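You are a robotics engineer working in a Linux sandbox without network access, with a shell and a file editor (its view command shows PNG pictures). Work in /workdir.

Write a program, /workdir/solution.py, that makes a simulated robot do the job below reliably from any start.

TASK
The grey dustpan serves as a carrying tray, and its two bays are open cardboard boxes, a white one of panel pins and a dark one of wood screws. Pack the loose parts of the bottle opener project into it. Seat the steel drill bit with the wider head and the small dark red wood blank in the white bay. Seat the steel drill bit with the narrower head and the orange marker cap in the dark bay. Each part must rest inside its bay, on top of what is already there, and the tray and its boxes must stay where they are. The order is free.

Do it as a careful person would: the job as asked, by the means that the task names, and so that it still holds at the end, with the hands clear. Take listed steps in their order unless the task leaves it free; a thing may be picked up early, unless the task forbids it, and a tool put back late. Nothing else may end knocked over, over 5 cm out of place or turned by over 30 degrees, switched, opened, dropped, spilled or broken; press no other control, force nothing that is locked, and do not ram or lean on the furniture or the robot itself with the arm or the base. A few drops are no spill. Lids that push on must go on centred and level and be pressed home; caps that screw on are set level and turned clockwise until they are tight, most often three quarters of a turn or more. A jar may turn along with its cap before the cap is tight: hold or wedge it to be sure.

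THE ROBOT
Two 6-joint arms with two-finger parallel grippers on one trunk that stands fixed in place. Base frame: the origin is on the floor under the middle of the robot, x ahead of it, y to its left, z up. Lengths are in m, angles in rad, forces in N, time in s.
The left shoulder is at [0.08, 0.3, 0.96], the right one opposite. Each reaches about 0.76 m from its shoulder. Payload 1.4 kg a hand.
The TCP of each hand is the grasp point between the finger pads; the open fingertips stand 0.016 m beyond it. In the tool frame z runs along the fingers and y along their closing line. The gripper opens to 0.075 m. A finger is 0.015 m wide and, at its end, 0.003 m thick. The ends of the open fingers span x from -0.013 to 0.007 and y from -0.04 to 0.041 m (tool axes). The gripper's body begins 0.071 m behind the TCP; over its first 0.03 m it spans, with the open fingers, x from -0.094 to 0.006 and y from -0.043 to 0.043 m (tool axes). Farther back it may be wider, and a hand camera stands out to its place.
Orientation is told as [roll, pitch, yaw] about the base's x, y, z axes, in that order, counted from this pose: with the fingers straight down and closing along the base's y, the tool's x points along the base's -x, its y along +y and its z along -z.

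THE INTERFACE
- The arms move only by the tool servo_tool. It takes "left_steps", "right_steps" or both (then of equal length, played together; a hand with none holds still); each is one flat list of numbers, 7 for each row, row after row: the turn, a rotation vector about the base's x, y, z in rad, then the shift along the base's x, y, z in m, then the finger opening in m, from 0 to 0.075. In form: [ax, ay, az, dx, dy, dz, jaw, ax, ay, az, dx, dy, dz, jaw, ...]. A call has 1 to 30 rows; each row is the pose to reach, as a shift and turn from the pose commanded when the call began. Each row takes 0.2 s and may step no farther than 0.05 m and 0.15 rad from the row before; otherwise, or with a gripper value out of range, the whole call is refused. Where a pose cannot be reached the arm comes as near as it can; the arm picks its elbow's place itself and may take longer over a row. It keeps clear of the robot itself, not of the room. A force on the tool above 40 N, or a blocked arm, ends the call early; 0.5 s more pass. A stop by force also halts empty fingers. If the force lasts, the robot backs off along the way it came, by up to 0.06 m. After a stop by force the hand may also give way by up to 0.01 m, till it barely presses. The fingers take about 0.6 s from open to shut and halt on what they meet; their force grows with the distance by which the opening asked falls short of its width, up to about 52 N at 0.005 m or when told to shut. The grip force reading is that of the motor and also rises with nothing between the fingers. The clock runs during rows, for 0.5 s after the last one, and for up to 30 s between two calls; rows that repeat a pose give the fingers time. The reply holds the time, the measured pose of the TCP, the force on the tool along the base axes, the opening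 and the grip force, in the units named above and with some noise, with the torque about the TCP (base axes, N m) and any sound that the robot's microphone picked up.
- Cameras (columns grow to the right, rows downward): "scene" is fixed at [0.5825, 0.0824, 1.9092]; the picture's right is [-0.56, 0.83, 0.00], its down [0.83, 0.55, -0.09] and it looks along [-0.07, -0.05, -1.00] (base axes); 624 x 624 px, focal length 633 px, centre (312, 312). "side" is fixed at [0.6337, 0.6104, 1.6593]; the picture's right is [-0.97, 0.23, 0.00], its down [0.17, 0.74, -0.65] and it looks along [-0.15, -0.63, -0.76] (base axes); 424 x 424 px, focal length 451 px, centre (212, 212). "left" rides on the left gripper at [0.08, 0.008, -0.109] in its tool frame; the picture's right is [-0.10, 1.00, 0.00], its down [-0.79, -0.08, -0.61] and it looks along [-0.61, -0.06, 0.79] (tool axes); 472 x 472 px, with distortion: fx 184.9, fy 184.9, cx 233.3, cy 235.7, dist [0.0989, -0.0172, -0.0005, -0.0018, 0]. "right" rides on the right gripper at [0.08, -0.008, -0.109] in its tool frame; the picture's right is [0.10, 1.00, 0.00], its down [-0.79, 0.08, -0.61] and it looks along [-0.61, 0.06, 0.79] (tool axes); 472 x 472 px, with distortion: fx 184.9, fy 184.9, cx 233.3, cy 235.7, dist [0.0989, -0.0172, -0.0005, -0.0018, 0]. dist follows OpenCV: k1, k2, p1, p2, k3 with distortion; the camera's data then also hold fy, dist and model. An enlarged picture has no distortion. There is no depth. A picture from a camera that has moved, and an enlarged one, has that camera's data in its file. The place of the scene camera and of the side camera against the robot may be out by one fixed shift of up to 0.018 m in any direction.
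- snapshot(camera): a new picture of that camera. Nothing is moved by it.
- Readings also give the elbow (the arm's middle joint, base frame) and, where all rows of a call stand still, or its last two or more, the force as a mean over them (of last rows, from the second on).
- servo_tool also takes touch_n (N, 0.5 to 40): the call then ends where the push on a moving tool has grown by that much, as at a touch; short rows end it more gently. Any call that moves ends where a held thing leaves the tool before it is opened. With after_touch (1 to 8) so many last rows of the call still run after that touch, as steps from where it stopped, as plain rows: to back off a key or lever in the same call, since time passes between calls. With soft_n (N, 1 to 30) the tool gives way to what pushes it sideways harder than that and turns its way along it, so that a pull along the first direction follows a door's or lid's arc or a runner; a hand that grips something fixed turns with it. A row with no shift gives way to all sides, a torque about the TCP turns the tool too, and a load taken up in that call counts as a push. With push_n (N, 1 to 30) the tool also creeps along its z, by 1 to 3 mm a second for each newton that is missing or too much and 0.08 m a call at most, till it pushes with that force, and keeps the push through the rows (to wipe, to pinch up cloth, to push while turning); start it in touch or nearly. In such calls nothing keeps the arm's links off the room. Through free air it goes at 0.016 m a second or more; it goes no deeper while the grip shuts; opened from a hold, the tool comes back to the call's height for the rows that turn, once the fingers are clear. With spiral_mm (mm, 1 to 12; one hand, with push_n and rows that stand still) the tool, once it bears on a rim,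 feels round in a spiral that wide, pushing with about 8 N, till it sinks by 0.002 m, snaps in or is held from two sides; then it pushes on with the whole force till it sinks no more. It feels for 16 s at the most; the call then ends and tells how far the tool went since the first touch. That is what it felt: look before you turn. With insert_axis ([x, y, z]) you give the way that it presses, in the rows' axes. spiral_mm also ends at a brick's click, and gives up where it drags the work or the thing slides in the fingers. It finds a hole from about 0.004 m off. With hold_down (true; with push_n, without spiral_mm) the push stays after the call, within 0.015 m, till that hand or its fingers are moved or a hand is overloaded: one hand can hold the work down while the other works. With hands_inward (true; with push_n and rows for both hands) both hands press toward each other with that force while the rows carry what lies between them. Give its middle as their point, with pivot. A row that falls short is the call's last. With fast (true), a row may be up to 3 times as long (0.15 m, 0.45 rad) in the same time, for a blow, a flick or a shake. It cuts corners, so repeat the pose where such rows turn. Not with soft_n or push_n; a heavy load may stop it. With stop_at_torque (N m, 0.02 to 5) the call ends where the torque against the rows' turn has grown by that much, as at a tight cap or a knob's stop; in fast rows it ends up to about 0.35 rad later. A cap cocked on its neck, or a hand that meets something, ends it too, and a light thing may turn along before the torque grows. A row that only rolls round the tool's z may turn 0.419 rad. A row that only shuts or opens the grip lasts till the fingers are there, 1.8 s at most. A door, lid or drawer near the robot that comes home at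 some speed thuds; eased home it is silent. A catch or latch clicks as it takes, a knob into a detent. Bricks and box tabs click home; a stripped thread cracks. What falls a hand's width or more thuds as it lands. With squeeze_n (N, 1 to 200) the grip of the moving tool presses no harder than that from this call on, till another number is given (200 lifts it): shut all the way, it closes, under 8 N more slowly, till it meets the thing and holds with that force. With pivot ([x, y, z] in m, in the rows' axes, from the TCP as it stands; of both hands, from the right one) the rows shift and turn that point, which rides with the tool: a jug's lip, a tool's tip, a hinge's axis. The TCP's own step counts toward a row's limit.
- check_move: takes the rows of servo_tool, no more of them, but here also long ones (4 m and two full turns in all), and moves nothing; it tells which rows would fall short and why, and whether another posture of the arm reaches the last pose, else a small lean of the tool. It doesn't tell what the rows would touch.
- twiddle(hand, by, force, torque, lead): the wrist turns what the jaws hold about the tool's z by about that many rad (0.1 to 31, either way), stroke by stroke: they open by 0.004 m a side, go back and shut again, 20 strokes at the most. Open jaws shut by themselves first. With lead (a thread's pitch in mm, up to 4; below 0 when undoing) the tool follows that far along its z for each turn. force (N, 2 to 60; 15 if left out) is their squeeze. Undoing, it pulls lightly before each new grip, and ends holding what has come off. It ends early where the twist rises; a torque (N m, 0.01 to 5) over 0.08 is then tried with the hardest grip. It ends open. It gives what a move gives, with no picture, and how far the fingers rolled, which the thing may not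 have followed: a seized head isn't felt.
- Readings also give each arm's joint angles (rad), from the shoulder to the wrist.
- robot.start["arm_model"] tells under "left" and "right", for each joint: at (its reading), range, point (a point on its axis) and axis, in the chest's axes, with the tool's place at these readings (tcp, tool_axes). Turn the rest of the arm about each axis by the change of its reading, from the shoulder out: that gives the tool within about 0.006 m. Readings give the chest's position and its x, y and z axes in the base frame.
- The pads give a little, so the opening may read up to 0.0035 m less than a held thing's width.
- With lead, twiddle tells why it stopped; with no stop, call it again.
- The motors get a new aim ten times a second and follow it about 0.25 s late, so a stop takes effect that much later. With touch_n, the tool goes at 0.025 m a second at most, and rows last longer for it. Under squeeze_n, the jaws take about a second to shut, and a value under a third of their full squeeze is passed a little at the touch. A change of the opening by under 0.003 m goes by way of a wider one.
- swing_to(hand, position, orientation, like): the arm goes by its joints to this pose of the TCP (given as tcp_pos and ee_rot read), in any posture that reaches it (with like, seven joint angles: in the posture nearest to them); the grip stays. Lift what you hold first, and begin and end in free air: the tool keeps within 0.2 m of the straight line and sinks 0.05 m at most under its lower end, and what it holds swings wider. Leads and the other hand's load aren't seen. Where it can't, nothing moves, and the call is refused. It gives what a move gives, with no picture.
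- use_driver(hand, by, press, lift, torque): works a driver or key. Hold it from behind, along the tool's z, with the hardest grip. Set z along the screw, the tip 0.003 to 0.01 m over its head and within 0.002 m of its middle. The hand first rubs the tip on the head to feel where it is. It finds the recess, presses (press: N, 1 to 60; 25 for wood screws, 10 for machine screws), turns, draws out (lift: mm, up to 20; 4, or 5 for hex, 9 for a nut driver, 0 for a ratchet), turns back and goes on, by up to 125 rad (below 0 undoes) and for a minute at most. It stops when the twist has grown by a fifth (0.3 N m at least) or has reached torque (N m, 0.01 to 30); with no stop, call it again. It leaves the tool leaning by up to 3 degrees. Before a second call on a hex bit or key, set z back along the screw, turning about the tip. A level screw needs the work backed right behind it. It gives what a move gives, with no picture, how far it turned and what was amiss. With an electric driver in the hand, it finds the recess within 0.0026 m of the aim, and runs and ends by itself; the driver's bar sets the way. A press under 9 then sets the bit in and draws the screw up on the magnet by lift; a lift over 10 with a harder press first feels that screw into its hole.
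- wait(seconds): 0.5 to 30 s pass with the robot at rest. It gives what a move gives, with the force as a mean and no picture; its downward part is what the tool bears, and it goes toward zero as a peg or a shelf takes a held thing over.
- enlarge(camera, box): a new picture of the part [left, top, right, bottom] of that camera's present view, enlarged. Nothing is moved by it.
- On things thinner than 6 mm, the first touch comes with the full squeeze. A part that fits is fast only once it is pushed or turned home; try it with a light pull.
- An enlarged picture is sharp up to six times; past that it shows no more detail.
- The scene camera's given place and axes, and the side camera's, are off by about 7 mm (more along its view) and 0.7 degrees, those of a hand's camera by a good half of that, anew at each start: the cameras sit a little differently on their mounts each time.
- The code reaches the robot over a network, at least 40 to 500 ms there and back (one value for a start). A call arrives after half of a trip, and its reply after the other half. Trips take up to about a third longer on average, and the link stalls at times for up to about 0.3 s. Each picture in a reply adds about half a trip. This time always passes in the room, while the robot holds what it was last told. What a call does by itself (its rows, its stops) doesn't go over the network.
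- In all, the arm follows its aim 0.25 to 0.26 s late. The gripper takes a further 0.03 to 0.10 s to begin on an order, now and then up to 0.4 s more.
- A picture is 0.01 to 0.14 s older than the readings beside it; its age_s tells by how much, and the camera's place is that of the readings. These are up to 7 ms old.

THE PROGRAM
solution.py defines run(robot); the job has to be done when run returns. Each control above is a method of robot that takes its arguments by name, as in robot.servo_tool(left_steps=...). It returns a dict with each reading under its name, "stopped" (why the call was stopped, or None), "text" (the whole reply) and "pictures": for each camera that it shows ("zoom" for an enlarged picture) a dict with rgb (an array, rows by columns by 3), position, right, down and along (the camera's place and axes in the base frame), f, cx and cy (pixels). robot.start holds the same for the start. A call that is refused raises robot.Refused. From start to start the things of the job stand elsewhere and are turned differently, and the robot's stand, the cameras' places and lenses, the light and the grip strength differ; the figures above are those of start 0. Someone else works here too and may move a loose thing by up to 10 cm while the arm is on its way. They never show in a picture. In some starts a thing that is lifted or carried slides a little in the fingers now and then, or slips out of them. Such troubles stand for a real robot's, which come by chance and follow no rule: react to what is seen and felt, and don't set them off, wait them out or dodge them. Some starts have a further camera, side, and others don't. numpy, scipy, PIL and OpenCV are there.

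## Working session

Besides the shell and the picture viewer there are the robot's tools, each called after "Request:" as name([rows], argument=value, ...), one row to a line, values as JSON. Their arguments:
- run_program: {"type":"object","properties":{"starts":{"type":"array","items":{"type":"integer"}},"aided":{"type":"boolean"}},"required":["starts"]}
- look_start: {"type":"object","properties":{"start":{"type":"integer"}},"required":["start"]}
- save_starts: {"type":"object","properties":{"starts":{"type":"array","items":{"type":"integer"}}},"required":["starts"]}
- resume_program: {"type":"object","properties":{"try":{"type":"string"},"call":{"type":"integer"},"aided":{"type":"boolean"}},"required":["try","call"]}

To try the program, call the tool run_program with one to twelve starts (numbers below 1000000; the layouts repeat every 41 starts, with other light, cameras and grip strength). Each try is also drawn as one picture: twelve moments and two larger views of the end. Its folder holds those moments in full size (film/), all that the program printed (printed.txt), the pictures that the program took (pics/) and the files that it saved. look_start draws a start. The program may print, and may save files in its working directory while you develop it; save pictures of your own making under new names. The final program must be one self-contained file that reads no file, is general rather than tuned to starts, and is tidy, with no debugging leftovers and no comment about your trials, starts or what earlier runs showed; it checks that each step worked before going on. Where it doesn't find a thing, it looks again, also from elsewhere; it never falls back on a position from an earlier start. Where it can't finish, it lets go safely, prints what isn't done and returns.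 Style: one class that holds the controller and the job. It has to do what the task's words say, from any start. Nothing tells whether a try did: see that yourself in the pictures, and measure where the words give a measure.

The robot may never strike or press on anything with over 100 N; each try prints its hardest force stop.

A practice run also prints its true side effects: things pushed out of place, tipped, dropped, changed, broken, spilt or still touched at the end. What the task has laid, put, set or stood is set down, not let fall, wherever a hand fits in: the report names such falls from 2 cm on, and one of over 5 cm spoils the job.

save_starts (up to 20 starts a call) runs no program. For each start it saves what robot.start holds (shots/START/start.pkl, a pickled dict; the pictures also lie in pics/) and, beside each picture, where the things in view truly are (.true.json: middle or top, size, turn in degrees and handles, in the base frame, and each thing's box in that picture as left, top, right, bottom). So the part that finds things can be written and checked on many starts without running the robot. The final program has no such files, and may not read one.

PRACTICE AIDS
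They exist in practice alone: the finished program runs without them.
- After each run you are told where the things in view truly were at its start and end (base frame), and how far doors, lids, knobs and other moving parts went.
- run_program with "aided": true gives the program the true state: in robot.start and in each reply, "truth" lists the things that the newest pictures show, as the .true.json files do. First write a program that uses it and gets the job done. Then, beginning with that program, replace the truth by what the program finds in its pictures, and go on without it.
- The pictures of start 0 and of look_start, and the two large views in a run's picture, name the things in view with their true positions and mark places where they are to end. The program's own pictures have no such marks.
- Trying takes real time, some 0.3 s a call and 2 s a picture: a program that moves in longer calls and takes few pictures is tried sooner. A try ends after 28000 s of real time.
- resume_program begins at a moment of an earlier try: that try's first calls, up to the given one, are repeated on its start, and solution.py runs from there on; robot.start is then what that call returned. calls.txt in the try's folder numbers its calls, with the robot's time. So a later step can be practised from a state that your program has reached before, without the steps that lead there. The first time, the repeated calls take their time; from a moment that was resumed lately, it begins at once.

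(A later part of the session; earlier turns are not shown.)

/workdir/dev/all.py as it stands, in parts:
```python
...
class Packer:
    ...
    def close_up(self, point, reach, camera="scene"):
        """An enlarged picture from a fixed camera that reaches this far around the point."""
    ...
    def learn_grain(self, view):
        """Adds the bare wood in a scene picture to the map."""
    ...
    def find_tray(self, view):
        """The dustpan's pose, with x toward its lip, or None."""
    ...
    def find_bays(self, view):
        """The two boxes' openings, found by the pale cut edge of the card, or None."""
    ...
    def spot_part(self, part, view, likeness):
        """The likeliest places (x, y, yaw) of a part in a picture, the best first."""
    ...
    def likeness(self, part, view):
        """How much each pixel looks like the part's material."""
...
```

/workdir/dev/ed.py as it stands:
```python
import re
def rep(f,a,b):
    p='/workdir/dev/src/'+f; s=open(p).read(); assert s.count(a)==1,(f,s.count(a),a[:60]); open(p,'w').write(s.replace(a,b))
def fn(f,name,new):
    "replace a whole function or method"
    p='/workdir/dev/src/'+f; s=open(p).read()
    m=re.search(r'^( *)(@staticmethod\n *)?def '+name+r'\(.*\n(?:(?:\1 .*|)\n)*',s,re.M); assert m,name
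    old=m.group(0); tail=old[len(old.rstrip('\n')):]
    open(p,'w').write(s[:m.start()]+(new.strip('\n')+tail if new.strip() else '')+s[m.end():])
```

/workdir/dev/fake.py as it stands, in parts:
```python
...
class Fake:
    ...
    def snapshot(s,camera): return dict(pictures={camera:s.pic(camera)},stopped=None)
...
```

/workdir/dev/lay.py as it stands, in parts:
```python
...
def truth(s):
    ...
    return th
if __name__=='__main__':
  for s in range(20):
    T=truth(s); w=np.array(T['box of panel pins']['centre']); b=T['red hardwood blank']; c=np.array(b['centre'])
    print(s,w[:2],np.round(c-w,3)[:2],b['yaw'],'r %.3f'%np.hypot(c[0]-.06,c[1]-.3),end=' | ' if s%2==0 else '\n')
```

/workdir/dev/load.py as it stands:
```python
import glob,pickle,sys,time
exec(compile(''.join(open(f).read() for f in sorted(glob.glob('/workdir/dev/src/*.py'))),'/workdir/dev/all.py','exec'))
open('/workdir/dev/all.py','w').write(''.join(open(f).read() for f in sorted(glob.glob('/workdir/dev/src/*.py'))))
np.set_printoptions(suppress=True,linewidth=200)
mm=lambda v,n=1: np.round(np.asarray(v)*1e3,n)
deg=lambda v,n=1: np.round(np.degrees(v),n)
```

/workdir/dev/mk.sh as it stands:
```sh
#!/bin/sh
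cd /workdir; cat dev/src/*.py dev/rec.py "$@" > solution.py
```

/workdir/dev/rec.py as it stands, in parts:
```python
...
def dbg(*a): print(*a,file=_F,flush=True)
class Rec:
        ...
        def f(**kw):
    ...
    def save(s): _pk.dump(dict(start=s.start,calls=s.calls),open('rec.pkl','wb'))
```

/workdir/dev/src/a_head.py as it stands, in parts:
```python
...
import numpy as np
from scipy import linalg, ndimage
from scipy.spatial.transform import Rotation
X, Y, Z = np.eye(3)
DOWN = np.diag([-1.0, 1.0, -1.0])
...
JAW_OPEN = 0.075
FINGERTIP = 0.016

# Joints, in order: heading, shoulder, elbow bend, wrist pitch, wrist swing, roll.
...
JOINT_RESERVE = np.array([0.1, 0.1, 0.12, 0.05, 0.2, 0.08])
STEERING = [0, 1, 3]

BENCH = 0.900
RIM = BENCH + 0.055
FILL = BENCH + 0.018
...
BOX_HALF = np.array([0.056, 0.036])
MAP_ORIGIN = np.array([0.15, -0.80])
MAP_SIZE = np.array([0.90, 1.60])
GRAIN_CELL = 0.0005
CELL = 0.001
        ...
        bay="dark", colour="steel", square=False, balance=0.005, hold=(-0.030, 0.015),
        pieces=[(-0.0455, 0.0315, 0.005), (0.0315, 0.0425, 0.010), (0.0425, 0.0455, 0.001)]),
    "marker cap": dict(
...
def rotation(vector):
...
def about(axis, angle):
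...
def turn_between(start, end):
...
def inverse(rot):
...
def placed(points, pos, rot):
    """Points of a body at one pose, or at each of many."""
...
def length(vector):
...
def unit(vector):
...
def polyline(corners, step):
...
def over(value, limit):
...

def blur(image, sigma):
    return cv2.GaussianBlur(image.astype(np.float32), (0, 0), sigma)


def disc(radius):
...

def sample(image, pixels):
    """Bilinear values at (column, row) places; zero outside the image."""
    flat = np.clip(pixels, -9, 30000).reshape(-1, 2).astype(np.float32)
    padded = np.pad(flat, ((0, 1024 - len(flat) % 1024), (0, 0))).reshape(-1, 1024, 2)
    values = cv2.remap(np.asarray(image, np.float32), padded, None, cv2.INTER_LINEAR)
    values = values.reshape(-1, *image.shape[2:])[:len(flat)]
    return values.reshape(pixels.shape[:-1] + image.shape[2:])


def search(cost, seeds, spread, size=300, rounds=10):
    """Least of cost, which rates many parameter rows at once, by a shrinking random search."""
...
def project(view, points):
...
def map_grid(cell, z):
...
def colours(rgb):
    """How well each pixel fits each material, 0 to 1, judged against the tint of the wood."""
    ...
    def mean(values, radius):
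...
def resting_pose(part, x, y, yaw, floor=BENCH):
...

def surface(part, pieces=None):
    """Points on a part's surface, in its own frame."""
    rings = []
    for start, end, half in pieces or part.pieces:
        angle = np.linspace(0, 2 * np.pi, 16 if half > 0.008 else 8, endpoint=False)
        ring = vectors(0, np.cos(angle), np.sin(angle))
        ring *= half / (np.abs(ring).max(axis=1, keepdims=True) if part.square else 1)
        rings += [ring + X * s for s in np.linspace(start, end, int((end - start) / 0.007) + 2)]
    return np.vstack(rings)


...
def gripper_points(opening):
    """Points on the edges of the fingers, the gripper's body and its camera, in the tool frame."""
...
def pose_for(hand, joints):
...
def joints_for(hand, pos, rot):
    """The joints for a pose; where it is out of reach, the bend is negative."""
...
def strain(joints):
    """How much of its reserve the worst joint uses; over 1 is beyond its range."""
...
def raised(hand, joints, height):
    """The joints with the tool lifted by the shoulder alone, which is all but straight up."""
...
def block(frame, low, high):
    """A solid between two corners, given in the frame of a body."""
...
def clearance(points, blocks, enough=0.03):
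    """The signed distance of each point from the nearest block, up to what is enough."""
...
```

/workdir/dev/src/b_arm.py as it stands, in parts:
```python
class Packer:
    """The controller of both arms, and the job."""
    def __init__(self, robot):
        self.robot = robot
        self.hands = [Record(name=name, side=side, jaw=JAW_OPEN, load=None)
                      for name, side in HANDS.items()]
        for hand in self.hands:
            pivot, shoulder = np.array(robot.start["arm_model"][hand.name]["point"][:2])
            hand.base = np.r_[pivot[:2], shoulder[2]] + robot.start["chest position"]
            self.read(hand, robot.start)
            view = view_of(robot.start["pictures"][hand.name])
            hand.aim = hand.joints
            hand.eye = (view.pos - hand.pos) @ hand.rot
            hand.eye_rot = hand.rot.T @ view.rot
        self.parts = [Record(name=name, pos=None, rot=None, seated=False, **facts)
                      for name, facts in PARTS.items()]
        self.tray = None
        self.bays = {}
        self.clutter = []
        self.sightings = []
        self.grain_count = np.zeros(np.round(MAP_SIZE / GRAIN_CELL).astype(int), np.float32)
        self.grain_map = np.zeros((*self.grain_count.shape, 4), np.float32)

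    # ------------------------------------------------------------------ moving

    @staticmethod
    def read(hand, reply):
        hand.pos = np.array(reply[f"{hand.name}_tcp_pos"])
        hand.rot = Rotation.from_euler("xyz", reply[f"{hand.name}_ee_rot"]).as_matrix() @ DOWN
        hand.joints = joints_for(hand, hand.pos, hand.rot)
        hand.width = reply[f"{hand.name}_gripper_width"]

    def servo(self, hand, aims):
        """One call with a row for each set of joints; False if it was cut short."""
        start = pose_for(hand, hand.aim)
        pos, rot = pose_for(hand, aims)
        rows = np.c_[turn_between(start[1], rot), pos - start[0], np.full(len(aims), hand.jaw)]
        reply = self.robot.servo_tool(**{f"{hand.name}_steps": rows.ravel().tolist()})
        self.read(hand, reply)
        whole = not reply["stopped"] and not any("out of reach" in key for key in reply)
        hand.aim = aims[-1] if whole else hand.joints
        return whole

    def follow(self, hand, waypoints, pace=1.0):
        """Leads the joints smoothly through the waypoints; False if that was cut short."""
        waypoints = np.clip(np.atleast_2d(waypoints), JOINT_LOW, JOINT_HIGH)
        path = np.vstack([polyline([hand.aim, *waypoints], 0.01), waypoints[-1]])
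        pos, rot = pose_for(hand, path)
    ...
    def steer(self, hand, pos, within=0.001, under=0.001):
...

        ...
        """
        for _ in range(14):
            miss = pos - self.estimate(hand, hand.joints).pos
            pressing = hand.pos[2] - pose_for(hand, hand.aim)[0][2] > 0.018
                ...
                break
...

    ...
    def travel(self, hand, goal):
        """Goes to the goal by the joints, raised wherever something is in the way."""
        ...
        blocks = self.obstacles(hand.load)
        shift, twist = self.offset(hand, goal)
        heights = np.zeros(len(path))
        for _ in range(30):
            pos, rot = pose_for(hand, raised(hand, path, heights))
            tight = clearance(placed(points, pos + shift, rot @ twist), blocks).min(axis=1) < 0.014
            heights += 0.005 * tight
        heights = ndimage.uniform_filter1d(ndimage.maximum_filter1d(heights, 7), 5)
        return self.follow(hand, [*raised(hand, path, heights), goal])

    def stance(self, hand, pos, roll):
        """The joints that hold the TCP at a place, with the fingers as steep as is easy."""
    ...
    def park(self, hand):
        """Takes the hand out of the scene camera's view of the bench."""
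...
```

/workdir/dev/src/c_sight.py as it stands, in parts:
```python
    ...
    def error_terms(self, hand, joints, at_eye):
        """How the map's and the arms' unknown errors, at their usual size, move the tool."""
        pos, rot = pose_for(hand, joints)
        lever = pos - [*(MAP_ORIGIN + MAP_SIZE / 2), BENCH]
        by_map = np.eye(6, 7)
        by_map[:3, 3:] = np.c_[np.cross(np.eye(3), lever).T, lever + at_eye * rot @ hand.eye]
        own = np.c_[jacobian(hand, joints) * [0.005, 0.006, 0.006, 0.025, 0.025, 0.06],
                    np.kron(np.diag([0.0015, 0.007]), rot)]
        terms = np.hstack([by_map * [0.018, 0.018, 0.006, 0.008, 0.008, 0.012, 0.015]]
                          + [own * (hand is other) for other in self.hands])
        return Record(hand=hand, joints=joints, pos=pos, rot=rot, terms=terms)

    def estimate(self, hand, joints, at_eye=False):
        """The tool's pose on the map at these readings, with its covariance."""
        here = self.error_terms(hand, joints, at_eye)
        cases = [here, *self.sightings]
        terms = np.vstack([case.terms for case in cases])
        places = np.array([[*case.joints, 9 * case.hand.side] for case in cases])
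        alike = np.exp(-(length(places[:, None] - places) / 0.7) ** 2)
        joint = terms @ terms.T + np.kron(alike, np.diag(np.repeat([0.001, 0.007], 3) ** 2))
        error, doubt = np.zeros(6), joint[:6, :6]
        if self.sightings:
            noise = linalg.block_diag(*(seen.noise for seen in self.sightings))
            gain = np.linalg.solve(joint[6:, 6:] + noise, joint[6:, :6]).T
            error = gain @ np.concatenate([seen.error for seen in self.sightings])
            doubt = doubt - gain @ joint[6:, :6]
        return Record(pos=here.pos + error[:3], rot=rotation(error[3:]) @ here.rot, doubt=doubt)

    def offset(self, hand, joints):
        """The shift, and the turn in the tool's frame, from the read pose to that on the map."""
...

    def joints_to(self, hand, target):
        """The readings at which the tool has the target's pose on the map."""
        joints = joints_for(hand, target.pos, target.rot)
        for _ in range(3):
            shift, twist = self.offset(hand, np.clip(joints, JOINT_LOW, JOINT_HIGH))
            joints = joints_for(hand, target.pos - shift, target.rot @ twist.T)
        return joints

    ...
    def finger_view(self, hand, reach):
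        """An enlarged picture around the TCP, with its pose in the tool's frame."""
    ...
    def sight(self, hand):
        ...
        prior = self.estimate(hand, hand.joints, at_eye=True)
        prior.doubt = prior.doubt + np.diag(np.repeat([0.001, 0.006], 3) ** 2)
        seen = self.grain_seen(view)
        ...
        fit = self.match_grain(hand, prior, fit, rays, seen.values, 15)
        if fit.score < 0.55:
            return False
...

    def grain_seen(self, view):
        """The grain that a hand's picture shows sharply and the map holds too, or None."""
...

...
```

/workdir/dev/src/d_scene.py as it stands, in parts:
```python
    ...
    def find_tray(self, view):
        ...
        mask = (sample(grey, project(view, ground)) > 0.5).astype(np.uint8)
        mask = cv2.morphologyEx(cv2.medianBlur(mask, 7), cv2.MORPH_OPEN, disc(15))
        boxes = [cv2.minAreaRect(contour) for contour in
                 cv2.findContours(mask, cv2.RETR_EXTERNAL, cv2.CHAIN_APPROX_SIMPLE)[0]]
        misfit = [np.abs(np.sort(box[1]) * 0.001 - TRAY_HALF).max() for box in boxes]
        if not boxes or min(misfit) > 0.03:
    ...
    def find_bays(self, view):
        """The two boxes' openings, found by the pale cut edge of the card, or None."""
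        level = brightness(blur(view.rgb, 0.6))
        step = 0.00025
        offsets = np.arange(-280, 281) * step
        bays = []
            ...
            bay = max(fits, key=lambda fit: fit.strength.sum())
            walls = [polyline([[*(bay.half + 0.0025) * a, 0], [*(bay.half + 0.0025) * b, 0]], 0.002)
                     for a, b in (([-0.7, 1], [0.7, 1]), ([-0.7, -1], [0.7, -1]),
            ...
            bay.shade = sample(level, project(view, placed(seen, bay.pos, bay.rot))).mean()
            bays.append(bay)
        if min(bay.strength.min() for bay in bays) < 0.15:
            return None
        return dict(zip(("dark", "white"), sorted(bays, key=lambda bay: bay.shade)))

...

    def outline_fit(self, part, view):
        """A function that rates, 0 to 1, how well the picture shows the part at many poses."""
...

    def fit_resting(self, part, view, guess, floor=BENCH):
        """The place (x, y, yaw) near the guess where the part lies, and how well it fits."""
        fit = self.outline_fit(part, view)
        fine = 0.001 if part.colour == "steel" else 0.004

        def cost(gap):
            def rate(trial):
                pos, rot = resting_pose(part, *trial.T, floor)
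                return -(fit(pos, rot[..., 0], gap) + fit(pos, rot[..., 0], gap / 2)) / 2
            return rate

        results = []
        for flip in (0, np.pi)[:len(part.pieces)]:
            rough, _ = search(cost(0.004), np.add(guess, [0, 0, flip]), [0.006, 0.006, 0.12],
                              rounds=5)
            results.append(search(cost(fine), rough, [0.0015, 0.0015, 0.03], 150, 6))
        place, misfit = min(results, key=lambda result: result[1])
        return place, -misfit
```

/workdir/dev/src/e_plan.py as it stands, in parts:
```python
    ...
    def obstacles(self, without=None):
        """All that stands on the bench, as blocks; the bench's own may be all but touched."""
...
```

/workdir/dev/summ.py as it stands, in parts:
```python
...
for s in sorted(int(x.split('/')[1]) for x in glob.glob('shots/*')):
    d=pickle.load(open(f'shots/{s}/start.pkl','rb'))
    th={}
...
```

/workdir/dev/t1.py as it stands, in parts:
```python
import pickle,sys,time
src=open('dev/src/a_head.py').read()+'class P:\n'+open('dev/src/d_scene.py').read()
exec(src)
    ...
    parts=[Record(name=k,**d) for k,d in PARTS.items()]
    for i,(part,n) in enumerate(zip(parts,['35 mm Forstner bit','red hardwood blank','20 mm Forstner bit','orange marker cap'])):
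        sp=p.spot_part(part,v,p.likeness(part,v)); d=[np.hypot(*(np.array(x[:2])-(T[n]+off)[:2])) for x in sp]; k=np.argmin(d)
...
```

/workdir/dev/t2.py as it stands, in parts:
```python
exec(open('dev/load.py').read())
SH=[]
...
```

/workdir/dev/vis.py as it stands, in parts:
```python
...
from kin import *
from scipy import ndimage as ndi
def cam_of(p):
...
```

View /workdir/dev/t.png

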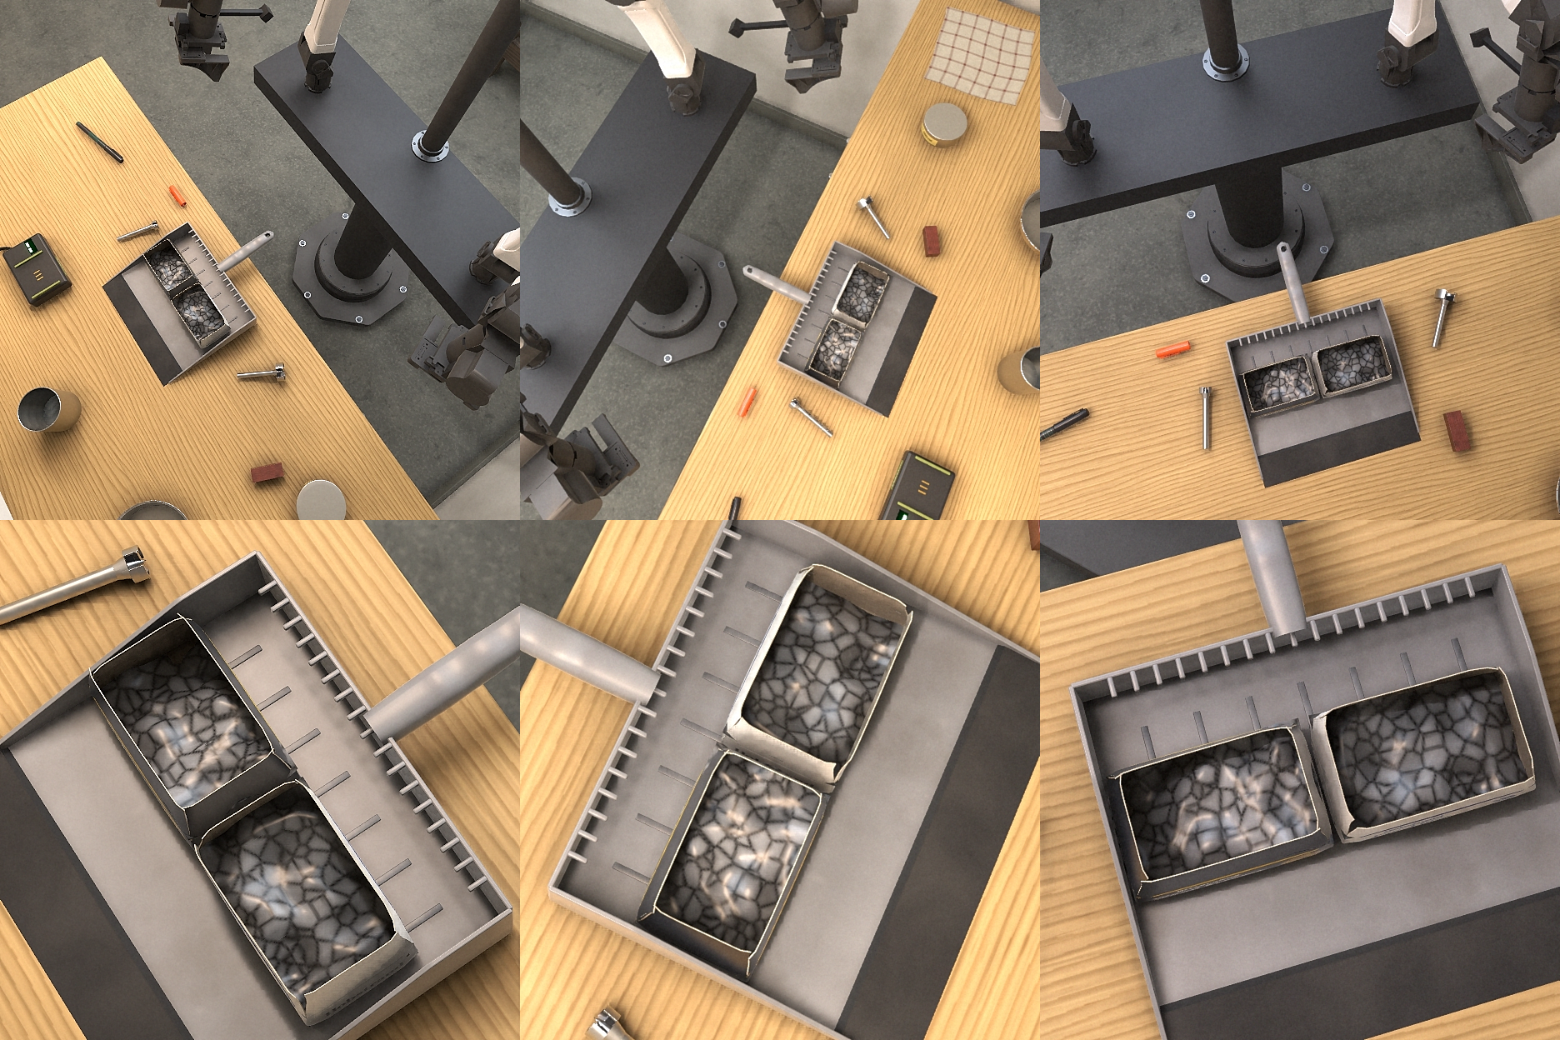

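```bash
cd /workdir && python3 - <<'E'
import sys; sys.path.insert(0,'/workdir/dev')
from ed import *
rep('a_head.py','GRAIN_CELL = ','''MAP_MIDDLE = np.r_[MAP_ORIGIN + MAP_SIZE / 2, BENCH]
MAP_DOUBT = np.array([0.018, 0.018, 0.006, 0.008, 0.008, 0.012, 0.015])
GRAIN_CELL = ''')
rep('a_head.py','STEERING =','JOINT_DOUBT = np.array([0.005, 0.006, 0.006, 0.025, 0.025, 0.06])\nSTEERING =')
rep('a_head.py','(-0.0455, 0.0315, 0.005), (0.0315, 0.0425, 0.010)','(-0.0455, 0.0330, 0.005), (0.0330, 0.0425, 0.010)')
fn('a_head.py','outline','''
def outline(part, pos, rot, eye, gap):
    """Pairs of points just inside and just outside a part as the eye sees it, for many poses."""
    if part.square:
        _, end, half = part.pieces[0]
        corners = np.array([[1, 1, 1], [-1, 1, 1], [-1, -1, 1], [1, -1, 1], [1, 1, 1]])
        edge = polyline(corners, 0.15)
        normals = (np.trunc(edge) * [1, 1, 0]) @ inverse(rot)
        top = placed(edge * [end, half, half], pos, rot)
        flank = ((eye - top) * normals).sum(axis=-1, keepdims=True) > 0
        return top - gap * normals, top + gap * normals - flank * 2 * half * rot[:, None, :, 2]
    pos, axis = pos[:, None], rot[:, None, :, 0]
    sight = unit(pos - eye)
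    side = unit(np.cross(axis, sight))
    ahead, top = np.cross(sight, side), np.cross(axis, side)
    slant = (top * ahead).sum(axis=-1, keepdims=True)
    top, slant = top * np.sign(slant), np.abs(slant)
    arc = np.linspace(-1.1, 1.1, 14)[:, None]
    points, normals = [], []
    for index, (start, end, half) in enumerate(part.pieces[:2]):
        along = np.linspace(start + 0.002, end - 0.002, 8 if index else 18)[:, None]
        for sign, face in ((-1, start), (1, end)):
            points.append(pos + along * axis + sign * half * side)
            normals.append(sign * side + 0 * along)
            if index == (sign > 0 and len(part.pieces) > 1):
                points.append(pos + face * axis
                              + half * (np.sin(arc) * side + sign * np.cos(arc) * top))
                normals.append(unit(slant * np.sin(arc) * side + sign * np.cos(arc) * ahead))
    points, normals = np.concatenate(points, axis=1), np.concatenate(normals, axis=1)
    return points - gap * normals, points + gap * normals
''')
fn('d_scene.py','outline_fit','''
    @staticmethod
    def outline_fit(part, view):
        """A function that rates, 0 to 1, how well the picture shows the part at many poses."""
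        layers = np.dstack([colours(view.rgb)[part.colour], np.log(blur(view.rgb, 0.7) + 8)])

        def fit(pos, rot, gap):
            inner, outer = (sample(layers, project(view, points))
                            for points in outline(part, pos, rot, view.pos, gap))
            step = inner - outer
            if part.colour != "steel":
                return step[..., 0].mean(axis=1)
            edge = length(step[..., 1:])
            return (0.5 * step[..., 0] + 0.5 * edge / (edge + 0.3)).mean(axis=1)

        return fit
''')
fn('d_scene.py','fit_resting','''
    def fit_resting(self, part, view, guess, floor=BENCH):
        """The pose near the guess (x, y, yaw) in which the part lies, and how well it fits."""
        fit = self.outline_fit(part, view)

        def cost(trial, gap):
            pose = resting_pose(part, *trial.T, floor)
            return -(fit(*pose, gap) + fit(*pose, gap / 2)) / 2

        results = []
        for flip in (0, np.pi)[:len(part.pieces)]:
            rough, _ = search(partial(cost, gap=0.004), np.add(guess, [0, 0, flip]),
                              [0.006, 0.006, 0.12], 200, 5)
            results.append(search(partial(cost, gap=0.001 if part.colour == "steel" else 0.003),
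                                  rough, [0.0015, 0.0015, 0.03], 120, 6))
        place, misfit = min(results, key=lambda result: result[1])
        pos, rot = resting_pose(part, *place, floor)
        return Record(pos=pos, rot=rot, score=-misfit)

    def find_clutter(self, view):
        """Blocks for whatever else stands on the bench, each about as high as it is wide."""
        cell = 0.002
        ground = map_grid(cell, BENCH + 0.015)
        wood = sample(colours(view.rgb)["wood"], project(view, ground)) > 0.5
        bench = np.zeros(wood.shape, np.uint8)
        cv2.fillConvexPoly(bench, cv2.convexHull(max(blobs(wood, 2), key=cv2.contourArea)), 1)
        self.clutter = []
        unknown = clearance(ground, self.obstacles()[1:]) > 0.016
        for blob in blobs((cv2.erode(bench, disc(4)) > 0) & unknown & ~wood, 2):
            middle, size, angle = cv2.minAreaRect(blob)
            frame = Record(pos=np.r_[MAP_ORIGIN + cell * np.array(middle[::-1]), BENCH],
                           rot=about(Z, -np.radians(angle)))
            b, a = np.array(size) * cell / 2 + 0.002
            self.clutter.append(block(frame, [-a, -b, 0], [a, b, min(2 * a, 2 * b, 0.042)]))
''')
rep('a_head.py','def sample(','''def blobs(mask, radius):
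    """Outlines of those parts of a mask that have room for a disc of this radius."""
    mask = cv2.morphologyEx(mask.astype(np.uint8), cv2.MORPH_OPEN, disc(radius))
    return cv2.findContours(mask, cv2.RETR_EXTERNAL, cv2.CHAIN_APPROX_SIMPLE)[0]


def sample(''')
rep('d_scene.py','''        mask = cv2.morphologyEx(cv2.medianBlur(mask, 7), cv2.MORPH_OPEN, disc(15))
        boxes = [cv2.minAreaRect(contour) for contour in
                 cv2.findContours(mask, cv2.RETR_EXTERNAL, cv2.CHAIN_APPROX_SIMPLE)[0]]
''','''        boxes = [cv2.minAreaRect(blob) for blob in blobs(cv2.medianBlur(mask, 7), 15)]
''')
s=open('dev/src/d_scene.py').read()
a=s.index('            walls = [polyline'); b=s.index('            bays.append(bay)')
s=s[:a]+'''            a, b = (bay.half + BOX_HALF) / 2
            walls = polyline([[a, b, 0], [-a, b, 0], [-a, -b, 0], [a, -b, 0], [a, b, 0]], 0.002)
            walls = walls[walls @ bay.rot.T @ (view.pos - bay.pos) > 0] - 0.015 * Z
            shade = np.median(sample(level, project(view, placed(walls, bay.pos, bay.rot))))
            bay.whiteness = shade + 40 * bay.half.sum()
'''+s[b:]
s=s.replace('key=lambda bay: bay.shade','key=lambda bay: bay.whiteness').replace('''found by the pale cut edge of the card, or None."""''','''found by the pale cut edge of the card, or None.

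        The white box is the one with the paler walls and the wider mouth.
        """''')
open('dev/src/d_scene.py','w').write(s)

rep('c_sight.py','pos - [*(MAP_ORIGIN + MAP_SIZE / 2), BENCH]','pos - MAP_MIDDLE')
rep('c_sight.py','''[0.005, 0.006, 0.006, 0.025, 0.025, 0.06],
                    np.kron''','JOINT_DOUBT, np.kron')
rep('c_sight.py','''[0.018, 0.018, 0.006, 0.008, 0.008, 0.012, 0.015]]
                          + [''','MAP_DOUBT] + [')
fn('c_sight.py','estimate','''
    def estimate(self, hand, joints, at_eye=False):
        """The tool's pose on the map at these readings, its covariance and the errors behind it."""
        cases = [self.error_terms(hand, joints, at_eye), *self.sightings]
        terms = np.vstack([case.terms for case in cases])
        places = np.array([[*case.joints, 9 * case.hand.side] for case in cases])
        alike = np.exp(-(length(places[:, None] - places) / 0.7) ** 2)
        joint = terms @ terms.T + np.kron(alike, scatter(0.001, 0.007))
        for index, seen in enumerate(self.sightings, 1):
            joint[6 * index:6 * index + 6, 6 * index:6 * index + 6] += seen.noise
        trust = np.linalg.inv(joint[6:, 6:])
        weights = trust @ np.ravel([seen.error for seen in self.sightings])
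        error = joint[:6, 6:] @ weights
        return Record(pos=cases[0].pos + error[:3], rot=rotation(error[3:]) @ cases[0].rot,
                      doubt=joint[:6, :6] - joint[:6, 6:] @ trust @ joint[6:, :6],
                      causes=terms[6:].T @ weights)
''')
fn('c_sight.py','offset','''
    def add_sighting(self, hand, fit):
        case = self.error_terms(hand, hand.joints, at_eye=True)
        case.error = np.r_[fit.pos - case.pos, turn_between(case.rot, fit.rot)]
        case.noise = fit.doubt + scatter(0.0005, 0.003)
        self.sightings.append(case)
        by_map, by_hands = np.split(self.estimate(hand, hand.joints).causes, [len(MAP_DOUBT)])
        self.map_error = by_map * MAP_DOUBT
        for each, own in zip(self.hands, np.split(by_hands, len(self.hands))):
            each.bias = own[:6] * JOINT_DOUBT

    def map_shift(self, pos):
        """How far the map is out at these places, by its shift, turn and scale."""
        shift, turn, scale = np.split(self.map_error, [3, 6])
        return shift + np.cross(turn, pos - MAP_MIDDLE) + scale * (pos - MAP_MIDDLE)

    def rough_joints(self, hand, pos, rot):
        """About the readings at which the tool has each of many poses on the map."""
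        return joints_for(hand, pos - self.map_shift(pos), rot) - hand.bias
''')
fn('c_sight.py','joints_to','''
    def joints_to(self, hand, target):
        """The readings at which the tool has the target's pose on the map."""
        tool = self.estimate(hand, self.rough_joints(hand, target.pos, target.rot))
        return self.rough_joints(hand, 2 * target.pos - tool.pos,
                                 target.rot @ tool.rot.T @ target.rot)
''')
rep('c_sight.py','np.diag(np.repeat([0.001, 0.006], 3) ** 2)','scatter(0.001, 0.006)')
s=open('dev/src/c_sight.py').read()
a=s.index('        if fit.score < 0.55:'); b=s.index('    def grain_seen')
s=s[:a]+'''        if fit.score > 0.55:
            self.add_sighting(hand, fit)
        return fit.score > 0.55

'''+s[b:]
open('dev/src/c_sight.py','w').write(s)
rep('a_head.py','from scipy import linalg, ndimage','from scipy import ndimage')
rep('a_head.py','def blur(','''def scatter(shift, turn):
    """The covariance of a pose that is uncertain by this much."""
    return np.diag(np.repeat([shift, turn], 3) ** 2)


def blur(''')
rep('b_arm.py','load=None)','bias=np.zeros(6), load=None)')
rep('b_arm.py','        self.sightings = []\n','        self.sightings = []\n        self.map_error = np.zeros(len(MAP_DOUBT))\n')
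rep('b_arm.py','''        shift, twist = self.offset(hand, goal)
''','')
rep('b_arm.py','''            pos, rot = pose_for(hand, raised(hand, path, heights))
            tight = clearance(placed(points, pos + shift, rot @ twist), blocks).min(axis=1) < 0.014
            heights += 0.005 * tight
''','''            pos, rot = pose_for(hand, raised(hand, path, heights) + hand.bias)
            room = clearance(placed(points, pos + self.map_shift(pos), rot), blocks)
            heights += 0.005 * (room.min(axis=1) < 0.018)
''')
E
cat >> dev/src/e_plan.py <<'E'

    def obstacles_near(self, pos, without):
        return [solid for solid in self.obstacles(without)
                if clearance(pos * [1, 1, 0] + BENCH * Z, [solid], 0.2) < 0.2]

    def pose_cost(self, hand, pos, rot, opening, blocks):
        """What speaks against each of many tool poses: strained joints and lack of room."""
        used = strain(self.rough_joints(hand, pos, rot))
        cost = over(used, -1.0) ** 2 + 60 * over(used, 0.0) ** 2
        points = gripper_points(opening)
        possible = used < 1.5
        room = clearance(placed(points, pos[possible], rot[possible]), blocks, 0.015)
        lack = (0.003 + 0.035 * length(points - FINGERTIP * Z) - room).max(axis=1)
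        cost[possible] += (over(lack, 0.0) / 0.0015) ** 2 + (over(lack, 0.0025) / 0.0005) ** 2
        return np.where(possible, np.minimum(cost, 3000), cost + 3000)

    def grasps(self, hand, part):
        """The best few ways to take the part, across its axis or by its ends."""
        blocks = self.obstacles_near(part.pos, part)
        tail, _, half = part.pieces[0]
        floor = placed(surface(part), part.pos, part.rot)[:, 2].min()
        found = []
        for quarter in range(4):
            by_ends = quarter % 2
            flat = by_ends or part.square
            width = -2 * tail if by_ends else 2 * half
            opening = width + 0.016
            if opening > JAW_OPEN:
                continue
            places = np.linspace(-0.004, 0.004, 3) * part.square if by_ends else \
                np.linspace(*part.hold, 7)
            place, lean, slant = (values.ravel() for values in np.meshgrid(
                np.unique(places), [0.0] if flat else np.radians(np.arange(-30, 31, 5)),
                np.radians(np.arange(-56, 57, 4))))
            rot = part.rot @ about(Z, quarter * np.pi / 2) @ about(X, lean) @ about(Y, slant) @ DOWN
            middle = part.pos + np.outer(place, part.rot[:, by_ends])
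            tips = gripper_points(opening)
            tips = tips[tips[:, 2] == FINGERTIP]
            lowest = placed(tips, middle, rot)[..., 2].min(axis=1)
            depth = np.maximum((floor + 0.001 - lowest) / -rot[:, 2, 2], 0.003)
            bite = (FINGERTIP - depth) * np.cos(slant) + 0.004 * np.abs(np.sin(slant)) + flat * half
            pos = middle - depth[:, None] * rot[..., 2]
            cost = (self.pose_cost(hand, pos, rot, opening, blocks)
                    + (over(0.006, bite) / 0.001) ** 2 + (lean / 0.4) ** 2 + (slant / 0.7) ** 2
                    + ((place - part.balance) / 0.014) ** 2 + 2 * by_ends)
            for group in np.unique(np.round(slant / 0.45)):
                best = np.argmin(cost + 1e6 * (np.round(slant / 0.45) != group))
                found.append(Record(hand=hand, pos=pos[best], rot=rot[best], cost=cost[best],
                                    width=width, opening=opening, by_ends=by_ends))
        return sorted(found, key=lambda grasp: grasp.cost)[:5]

    def plan_release(self, hand, part, grip, width, near=None):
        """The tool's pose that holds the part lowest in its bay with room all round."""
        bay = self.bays[part.bay]
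        blocks = self.obstacles_near(bay.pos, part)
        skin = surface(part)
        rest = placed(part.balance * X[None], *resting_pose(part, 0, 0, 0, FILL))[0, 2]
        reach = -part.pieces[0][0]

        def poses(trial):
            yaw, pitch, spin = trial[..., 3:].T
            pos = bay.pos + trial[..., :3] @ bay.rot.T
            rot = bay.rot @ about(Z, yaw) @ about(Y, pitch) @ about(X, spin)
            return (pos, rot), (pos - rot @ grip[1].T @ grip[0], rot @ grip[1].T)

        def margin(points):
            return (bay.half - np.abs(((points - bay.pos) @ bay.rot)[..., :2])).min(axis=(1, 2))

        def cost(trial):
            (pos, rot), tool = poses(trial)
            yaw, pitch, spin = trial[:, 3:].T
            points = placed(skin, pos, rot)
            level = bay.rot @ about(Z, yaw)
            stretch = np.sign(pitch) * reach * (np.cos(pitch) - 1)
            fallen = placed(skin, pos + stretch[:, None] * level[..., 0], level)
            drop = pos[:, 2] + part.balance * rot[:, 2, 0] - rest
            return (self.pose_cost(hand, *tool, width + LET_GO, blocks)
                    + (over(0.0, clearance(points, blocks, 0.001).min(axis=1)) / 0.001) ** 2
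                    + (over(0.006, margin(points)) / 0.0012) ** 2
                    + (over(0.003, margin(fallen)) / 0.002) ** 2
                    + (drop / 0.007) ** 2 + (pitch / 0.5) ** 2 + part.square * np.sin(2 * spin) ** 2)

        spread = np.array([0.006, 0.006, 0.006, 0.15, 0.2, 0.2])
        if near is None:
            rng = np.random.default_rng(0)
            seeds = rng.uniform(-1, 1, (3000, 6)) * [0.004, 0.008, 0.008, 0.5, 0.7, 1.3]
            seeds[::2, 3] += np.pi
            easy = strain(self.rough_joints(hand, *poses(seeds)[1]))
            seeds = seeds[np.argsort(over(easy, 0.0), kind="stable")[:400]]
            place, least = search(cost, seeds[np.argsort(cost(seeds))[:20]], spread, 160, 12)
        else:
            place, least = search(cost, near.place, spread / 2, 200, 16)
        pos, rot = poses(place)[1]
        return Record(pos=pos, rot=rot, place=place, cost=least)

    def plan(self, part):
        """The best grasp of the part, with the release that goes with it."""
        best = None
        hands = sorted(self.hands, key=lambda hand: length(hand.base - part.pos))
        for hand in hands:
            for grasp in self.grasps(hand, part):
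                if best and grasp.cost + 8 * hands.index(hand) > best.cost:
                    break
                grasp.release = self.plan_release(hand, part, grip_of(part, grasp), grasp.width)
                grasp.cost += grasp.release.cost
                if best is None or grasp.cost < best.cost:
                    best = grasp
        return best
E
python3 - <<'E'
import sys; sys.path.insert(0,'/workdir/dev')
from ed import *
rep('a_head.py','FINGERTIP = 0.016\n','LET_GO = 0.006\nFINGERTIP = 0.016\n')
rep('a_head.py','def surface(','''def grip_of(part, tool):
    """The part's pose in the tool's frame."""
    return (part.pos - tool.pos) @ tool.rot, tool.rot.T @ part.rot


def surface(''')
rep('e_plan.py','''        hands = sorted(self.hands, key=lambda hand: length(hand.base - part.pos))
        for hand in hands:''','''        for rank, hand in enumerate(sorted(self.hands, key=lambda h: length(h.base - part.pos))):''')
rep('e_plan.py','8 * hands.index(hand)','8 * rank')
E
cat > dev/t6.py <<'E'
exec(open('dev/load.py').read())
sys.path.insert(0,'dev'); from lay import truth
def desc(p,h,part,g):
    r=g.release; bay=p.bays[part.bay]; gp,gr=grip_of(part,g); pos=r.pos+r.rot@gp; rot=r.rot@gr
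    pts=placed(surface(part),pos,rot); m=(bay.half-np.abs(((pts-bay.pos)@bay.rot)[:,:2])).min(0)
    room=clearance(placed(gripper_points(g.width+LET_GO),r.pos,r.rot),p.obstacles(part)).min()
    rest=placed(part.balance*X[None],*resting_pose(part,0,0,0,FILL))[0,2]
    return f"{part.name[:4]} {h.name[0]} e{g.by_ends} gc {g.cost-r.cost:.1f} tilt {deg(np.arccos(-g.rot[2,2]),0)} grip {mm(gp,0)[::2]} | rc {r.cost:.1f} xyz {mm(r.place[:3],0)} ang {deg(r.place[3:],0)} tilt {deg(np.arccos(-r.rot[2,2]),0)} marg {mm(m)} room {mm(room)} drop {mm(pos[2]+part.balance*rot[2,0]-rest,0)}".replace('. ',' ').replace('.]',']'),pos,rot
if __name__=='__main__':
  for s in map(int,sys.argv[1:]):
    T=truth(s); p=Packer(Record(start=pickle.load(open(f'shots/{s}/start.pkl','rb')))); w=np.array(T['box of panel pins']['centre'])*[1,1,0]
    p.tray=Record(pos=w+[.025,-.051,BENCH],rot=np.eye(3))
    p.bays=dict(white=Record(pos=w+[0,0,RIM],rot=about(Z,np.pi/2),half=np.array([.0497,.032])),dark=Record(pos=w+[0,-.113,RIM],rot=about(Z,np.pi/2),half=np.array([.0462,.029])))
    p.clutter=[block(Record(pos=w+[.012,.4,BENCH],rot=np.eye(3)),[-.045,-.045,0],[.045,.045,.042])]
    for part,n,y in zip(p.parts,['35 mm Forstner bit','red hardwood blank','20 mm Forstner bit','orange marker cap'],(149,T['red hardwood blank']['yaw'],166,90)):
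        part.pos,part.rot=resting_pose(part,*T[n]['centre'][:2],np.radians(y))
    print('start',s,w[:2])
    for part in p.parts:
        t=time.time(); g=p.plan(part); c=g.cost-g.release.cost; g.release=p.plan_release(g.hand,part,grip_of(part,g),g.width,g.release); g.cost=c+g.release.cost
        d,pos,rot=desc(p,g.hand,part,g); print('  ',d,'%.0fs'%(time.time()-t))
        part.pos,part.rot=resting_pose(part,*pos[:2],np.arctan2(rot[1,0],rot[0,0]),FILL)
E
python3 dev/t6.py 3 2 4 7 0
```

```text
start 3 [0.52 0.1 ]
   wide l e0 gc 0.2 tilt 2.0 grip [-12   5] | rc 1.2 xyz [ -1  -5 -18] ang [ 22  -0 -11] tilt 14.0 marg [4.8 5 ] room 3.3 drop 3.0 1s
   wood l e0 gc 3.2 tilt 52.0 grip [ 7 -1] | rc 5.3 xyz [-14  -3 -11] ang [183  15  13] tilt 39.0 marg [ 6  14.9] room 3.2 drop 15.0 1s
   narr r e0 gc 1.0 tilt 10.0 grip [-15  14] | rc 5.3 xyz [ -0   2 -21] ang [205   9  20] tilt 25.0 marg [3.6 3.6] room 3.7 drop 7.0 1s
   mark r e0 gc 0.2 tilt 4.0 grip [ 0 10] | rc 3.4 xyz [ -3   2 -18] ang [ 10   4 -13] tilt 13.0 marg [16.1 15.8] room 3.2 drop 13.0 1s
start 2 [0.57 0.05]
   wide l e0 gc 0.4 tilt 10.0 grip [-11   7] | rc 1.6 xyz [ -1  -6 -13] ang [ 21   9 -10] tilt 31.0 marg [4.9 5 ] room 4.4 drop 6.0 1s
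   wood l e0 gc 1.3 tilt 40.0 grip [0 9] | rc 5.4 xyz [-12  -5 -11] ang [199  10  16] tilt 33.0 marg [6 6] room 4.6 drop 16.0 1s
   narr r e0 gc 0.7 tilt 24.0 grip [-7 14] | rc 6.6 xyz [ -0  -2 -16] ang [155  14  -7] tilt 42.0 marg [3.9 4 ] room 4.0 drop 12.0 1s
   mark r e0 gc 0.4 tilt 16.0 grip [ 0 11] | rc 2.8 xyz [ 13  -2 -19] ang [  5  10 -19] tilt 20.0 marg [ 6  18.1] room 3.4 drop 11.0 1s
start 4 [0.62 0.  ]
   wide l e0 gc 0.9 tilt 23.0 grip [-10  12] | rc 3.9 xyz [-1 -7 -5] ang [21 17 -5] tilt 50.0 marg [5.4 5.4] room 3.8 drop 11.0 1s
   wood l e1 gc 3.8 tilt 40.0 grip [-0  9] | rc 12.6 xyz [-13  -3  -3] ang [-25  -4  -9] tilt 49.0 marg [7.3 5.9] room 2.5 drop 23.0 1s
   narr r e0 gc 1.0 tilt 32.0 grip [-6 16] | rc 8.5 xyz [ -1  -2 -15] ang [ 25 -23 -29] tilt 28.0 marg [4.8 4.8] room 2.9 drop 16.0 1s
   mark r e0 gc 0.2 tilt 0.0 grip [ 0 10] | rc 5.0 xyz [-14  -5 -16] ang [ 13 -13 -26] tilt 29.0 marg [ 6  12.2] room 3.3 drop 15.0 1s
start 7 [ 0.67 -0.05]
   wide l e0 gc 1.6 tilt 35.0 grip [-9 15] | rc 16.8 xyz [-1  1 -1] ang [-12 -20 -46] tilt 52.0 marg [4.9 8.1] room 3.3 drop 26.0 1s
   wood r e1 gc 4.1 tilt 44.0 grip [-3 11] | rc 16.4 xyz [ 2 -9  1] ang [178  21   5] tilt 52.0 marg [17.4 10 ] room 3.0 drop 27.0 2s
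   narr r e0 gc 2.8 tilt 37.0 grip [-11  22] | rc 10.4 xyz [ -2  -2 -12] ang [ 26 -27 -33] tilt 34.0 marg [5  5.1] room 3.3 drop 19.0 1s
   mark r e1 gc 3.0 tilt 20.0 grip [-0 12] | rc 2.9 xyz [ -3 -11 -18] ang [ -5   0 -27] tilt 47.0 marg [16.3  9.5] room 4.4 drop 12.0 1s
start 0 [0.67 0.05]
   wide l e0 gc 1.3 tilt 31.0 grip [-9 13] | rc 7.7 xyz [-2 -5  1] ang [23 16 -8] tilt 57.0 marg [5.4 5.4] room 3.6 drop 18.0 1s
   wood l e0 gc 1.5 tilt 40.0 grip [-5 13] | rc 14.0 xyz [-12  -3  -2] ang [183  17  44] tilt 45.0 marg [ 6.8 12.4] room 2.2 drop 24.0 1s
   narr r e0 gc 3.2 tilt 41.0 grip [-11  23] | rc 13.3 xyz [  0  -5 -13] ang [159 -24  51] tilt 42.0 marg [4.5 4.5] room 2.6 drop 18.0 1s
   mark r e1 gc 3.8 tilt 40.0 grip [-0 14] | rc 4.2 xyz [  6 -13 -17] ang [  7  -2 -13] tilt 53.0 marg [13.4  6.4] room 3.6 drop 14.0 1s
```

```bash
cd /workdir && cat > dev/src/f_job.py <<'E'

    # ------------------------------------------------------------------ the job

    def survey(self):
        for hand in self.hands:
            self.park(hand)
        view = self.snapshot("scene")
        self.tray = self.find_tray(view)
        close = self.close_up(self.tray.pos, 0.14)
        self.bays = self.find_bays(close)
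        for x, y in ((-0.03, 0.24), (-0.03, -0.24), (0.17, 0.22), (0.17, -0.22), (0.22, 0.0),
                     (0.03, 0.44), (0.0, -0.44)):
            self.learn_grain(self.close_up(self.tray.pos + [x, y, 0], 0.14))
        for part in self.parts:
            guess = self.spot_part(part, view, self.likeness(part, view))[0]
            close = self.close_up(np.r_[guess[:2], BENCH], 0.09)
            found = self.fit_resting(part, close, guess)
            part.pos, part.rot = found.pos, found.rot
        self.find_clutter(view)

    def calibrate(self, hand):
        spot = self.tray.pos + [-0.06, hand.side * 0.24, 0.11]
        self.travel(hand, self.stance(hand, spot, 1.3 * hand.side))
        self.find_eye(hand)
        self.sight(hand)
        for roll in (0.0, -1.3):
            self.travel(hand, self.stance(hand, spot, roll * hand.side))
            self.sight(hand)

    def hover(self, hand, target, height):
        goal = raised(hand, self.joints_to(hand, target), height)
        return self.follow(hand, [raised(hand, goal, 0.015), goal], 0.5)

    def lift(self, hand, height):
        return self.follow(hand, raised(hand, hand.aim, height), 0.3)

    def pick(self, part, grasp):
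        hand = grasp.hand
        self.set_jaw(hand, grasp.opening)
        self.travel(hand, raised(hand, self.joints_to(hand, grasp), 0.055))
        self.sight(hand)
        self.hover(hand, grasp, 0.04)
        self.steer(hand, grasp.pos + 0.03 * Z, under=0.004)
        self.sight(hand)
        self.steer(hand, grasp.pos)
        self.set_jaw(hand, 0.0)
        self.sight(hand)
        pos, rot = grip_of(part, self.estimate(hand, hand.joints))
        part.grip = pos * [1, 0, 1], rot
        hand.load = part
        self.lift(hand, 0.05)

    def place(self, part, grasp):
        hand = grasp.hand
        release = self.plan_release(hand, part, part.grip, grasp.width, grasp.release)
        points = np.vstack([gripper_points(grasp.width), placed(surface(part), *part.grip)])
        above = RIM - placed(points, release.pos, release.rot)[:, 2].min()
        self.travel(hand, raised(hand, self.joints_to(hand, release), above + 0.02))
        self.sight(hand)
        self.finger_view(hand, 0.07)
        self.close_up(release.pos + above * Z, 0.09)
        self.hover(hand, release, above + 0.015)
        self.steer(hand, release.pos + (above + 0.005) * Z, under=0.003)
        self.sight(hand)
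        self.steer(hand, release.pos)
        self.finger_view(hand, 0.07)
        self.close_up(release.pos, 0.09)
        self.set_jaw(hand, grasp.width + LET_GO)
        hand.load = None
        self.lift(hand, above + 0.03)
        self.sight(hand)
        pos, rot = release.pos + release.rot @ part.grip[0], release.rot @ part.grip[1]
        part.pos, part.rot = resting_pose(part, *pos[:2], np.arctan2(rot[1, 0], rot[0, 0]), FILL)

    def run(self):
        self.survey()
        for hand in self.hands:
            self.calibrate(hand)
            self.park(hand)
        for part in self.parts:
            grasp = self.plan(part)
            self.pick(part, grasp)
            self.place(part, grasp)
            self.park(grasp.hand)
            self.snapshot("scene")
            self.close_up(self.bays[part.bay].pos, 0.09)
E
cat > dev/trace.py <<'E'
NAMES={'wide':'35 mm Forstner bit','wood':'red hardwood blank','narr':'20 mm Forstner bit','mark':'orange marker cap'}
class Traced(Packer):
    def tr(s,part):
        t=s.robot.truth.get(NAMES[part.name[:4]]); return t and (t['centre'],t['tilt'])
    def n(s): return '#%d'%len(s.robot.calls)
    def match_grain(s,*a): s.lastfit=Packer.match_grain(s,*a); return s.lastfit
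    def sight(s,h):
        s.lastfit=None; e=s.estimate(h,h.joints,True); r=Packer.sight(s,h); f=s.lastfit
        dbg(s.n(),'  sight',h.name[0],r,*(['%.2f'%f.score,mm(f.pos-e.pos),deg(turn_between(e.rot,f.rot))] if f else [])); return r
    def find_eye(s,h):
        e=h.eye; r=Packer.find_eye(s,h); dbg(s.n(),'eye',r,mm(h.eye-e)); return r
    def steer(s,h,*a,**k):
        n=len(s.robot.calls); r=Packer.steer(s,h,*a,**k); dbg(s.n(),'  steer',len(s.robot.calls)-n,mm(r),'lead',mm(h.pos[2]-pose_for(h,h.aim)[0][2],0)); return r
    def set_jaw(s,h,w):
        p=h.pos; r=Packer.set_jaw(s,h,w); dbg(s.n(),'  jaw',mm(w),mm(h.width),'moved',mm(h.pos-p)); return r
    def plan(s,part,*a):
        g=Packer.plan(s,part,*a); dbg(s.n(),'PLAN',part.name,mm(part.pos-s.map_shift(part.pos),0),s.tr(part),g and (g.hand.name,g.by_ends,'%.1f %.1f'%(g.cost-g.release.cost,g.release.cost),'tilt',float(deg(np.arccos(-g.rot[2,2]),0)),mm(g.release.place[:3],0).tolist(),deg(g.release.place[3:],0).tolist())); return g
    def place(s,part,*a):
        r=Packer.place(s,part,*a); dbg(s.n(),'placed',r,s.tr(part)); return r
def run(robot):
    R=Rec(robot); t=_time.process_time()
    try: Traced(R).run()
    finally: R.save(); dbg('cpu',_time.process_time()-t)
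E
dev/mk.sh dev/trace.py; N=300 python3 dev/fake.py
```

```text
.  0.1]
#147   steer 1 [ 0.1  0.  -1. ] lead 0.0
#148   sight r True 0.95 [-0.1 -0.2  0. ] [0. 0. 0.]
#152   steer 4 [ 0.  -0.   0.8] lead 0.0
#155   jaw 19.6 19.6 moved [0. 0. 0.]
#157   sight r True 0.94 [-0.  -0.3  0. ] [ 0. -0.  0.]
#157 placed None ([0.521, -0.306, 0.906], 90)
cpu 39.657059595
```

Request:
run_program(starts=[2], aided=true)

```text
start 2: the program ran to its end; ended at 236 s after 176 calls; force stops 0; side effects: none; picture: runs/010_start2/film.png
truly, at the start (base frame, m): 35 mm Forstner bit middle [0.538, 0.208, 0.912], turned -90.0 degrees; box of panel pins middle [0.57, 0.05, 0.93], turned -90.0 degrees; red hardwood blank middle [0.507, 0.314, 0.91], turned 59.0 degrees; 20 mm Forstner bit middle [0.583, -0.181, 0.908], turned -90.0 degrees; box of wood screws middle [0.57, -0.063, 0.93], turned -90.0 degrees; orange marker cap middle [0.471, -0.206, 0.906], turned 0.0 degrees; black marker cap middle [0.532, -0.374, 0.907], turned -167.0 degrees; black marker middle [0.546, -0.432, 0.906], turned -167.0 degrees; wax tin middle [0.582, 0.45, 0.916], turned -90.0 degrees; wax tin lid middle [0.582, 0.45, 0.931], turned -90.0 degrees; top tool unit drawer middle [0.659, -0.31, 0.779], slid to 0.0 (shut 0.0, open 0.475); dustpan middle [0.532, -0.001, 0.932], turned 0.0 degrees; right finish cupboard door middle [0.461, 0.171, 0.511], turned to 0.0 degrees (shut 0.0, open 108.0); second tool unit drawer middle [0.659, -0.31, 0.635], slid to 0.0 (shut 0.0, open 0.475)
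truly, at the end (base frame, m): 35 mm Forstner bit middle [0.563, 0.043, 0.919], turned 166.0 degrees; box of panel pins middle [0.57, 0.05, 0.93], turned -90.0 degrees; red hardwood blank middle [0.581, 0.032, 0.927], turned -68.0 degrees; 20 mm Forstner bit middle [0.567, -0.064, 0.914], turned -167.0 degrees; box of wood screws middle [0.57, -0.063, 0.93], turned -90.0 degrees; orange marker cap middle [0.584, -0.067, 0.922], turned -116.0 degrees; black marker cap middle [0.532, -0.374, 0.907], turned -167.0 degrees; black marker middle [0.546, -0.432, 0.906], turned -167.0 degrees; wax tin lid middle [0.582, 0.45, 0.931], turned -90.0 degrees; wax tin middle [0.582, 0.45, 0.916], turned -90.0 degrees; top tool unit drawer middle [0.659, -0.31, 0.779], slid to 0.0 (shut 0.0, open 0.475)
truly, parts that move: top tool unit drawer slides from 0 (shut) to 475 (open) mm: 0 at the start, 0 to 0 on the way, 0 at the end; right finish cupboard door turns from 0 (shut) to 108 (open) degrees: 0 at the start, 0 to 0 on the way, 0 at the end; second tool unit drawer slides from 0 (shut) to 475 (open) mm: 0 at the start, 0 to 0 on the way, 0 at the end
```

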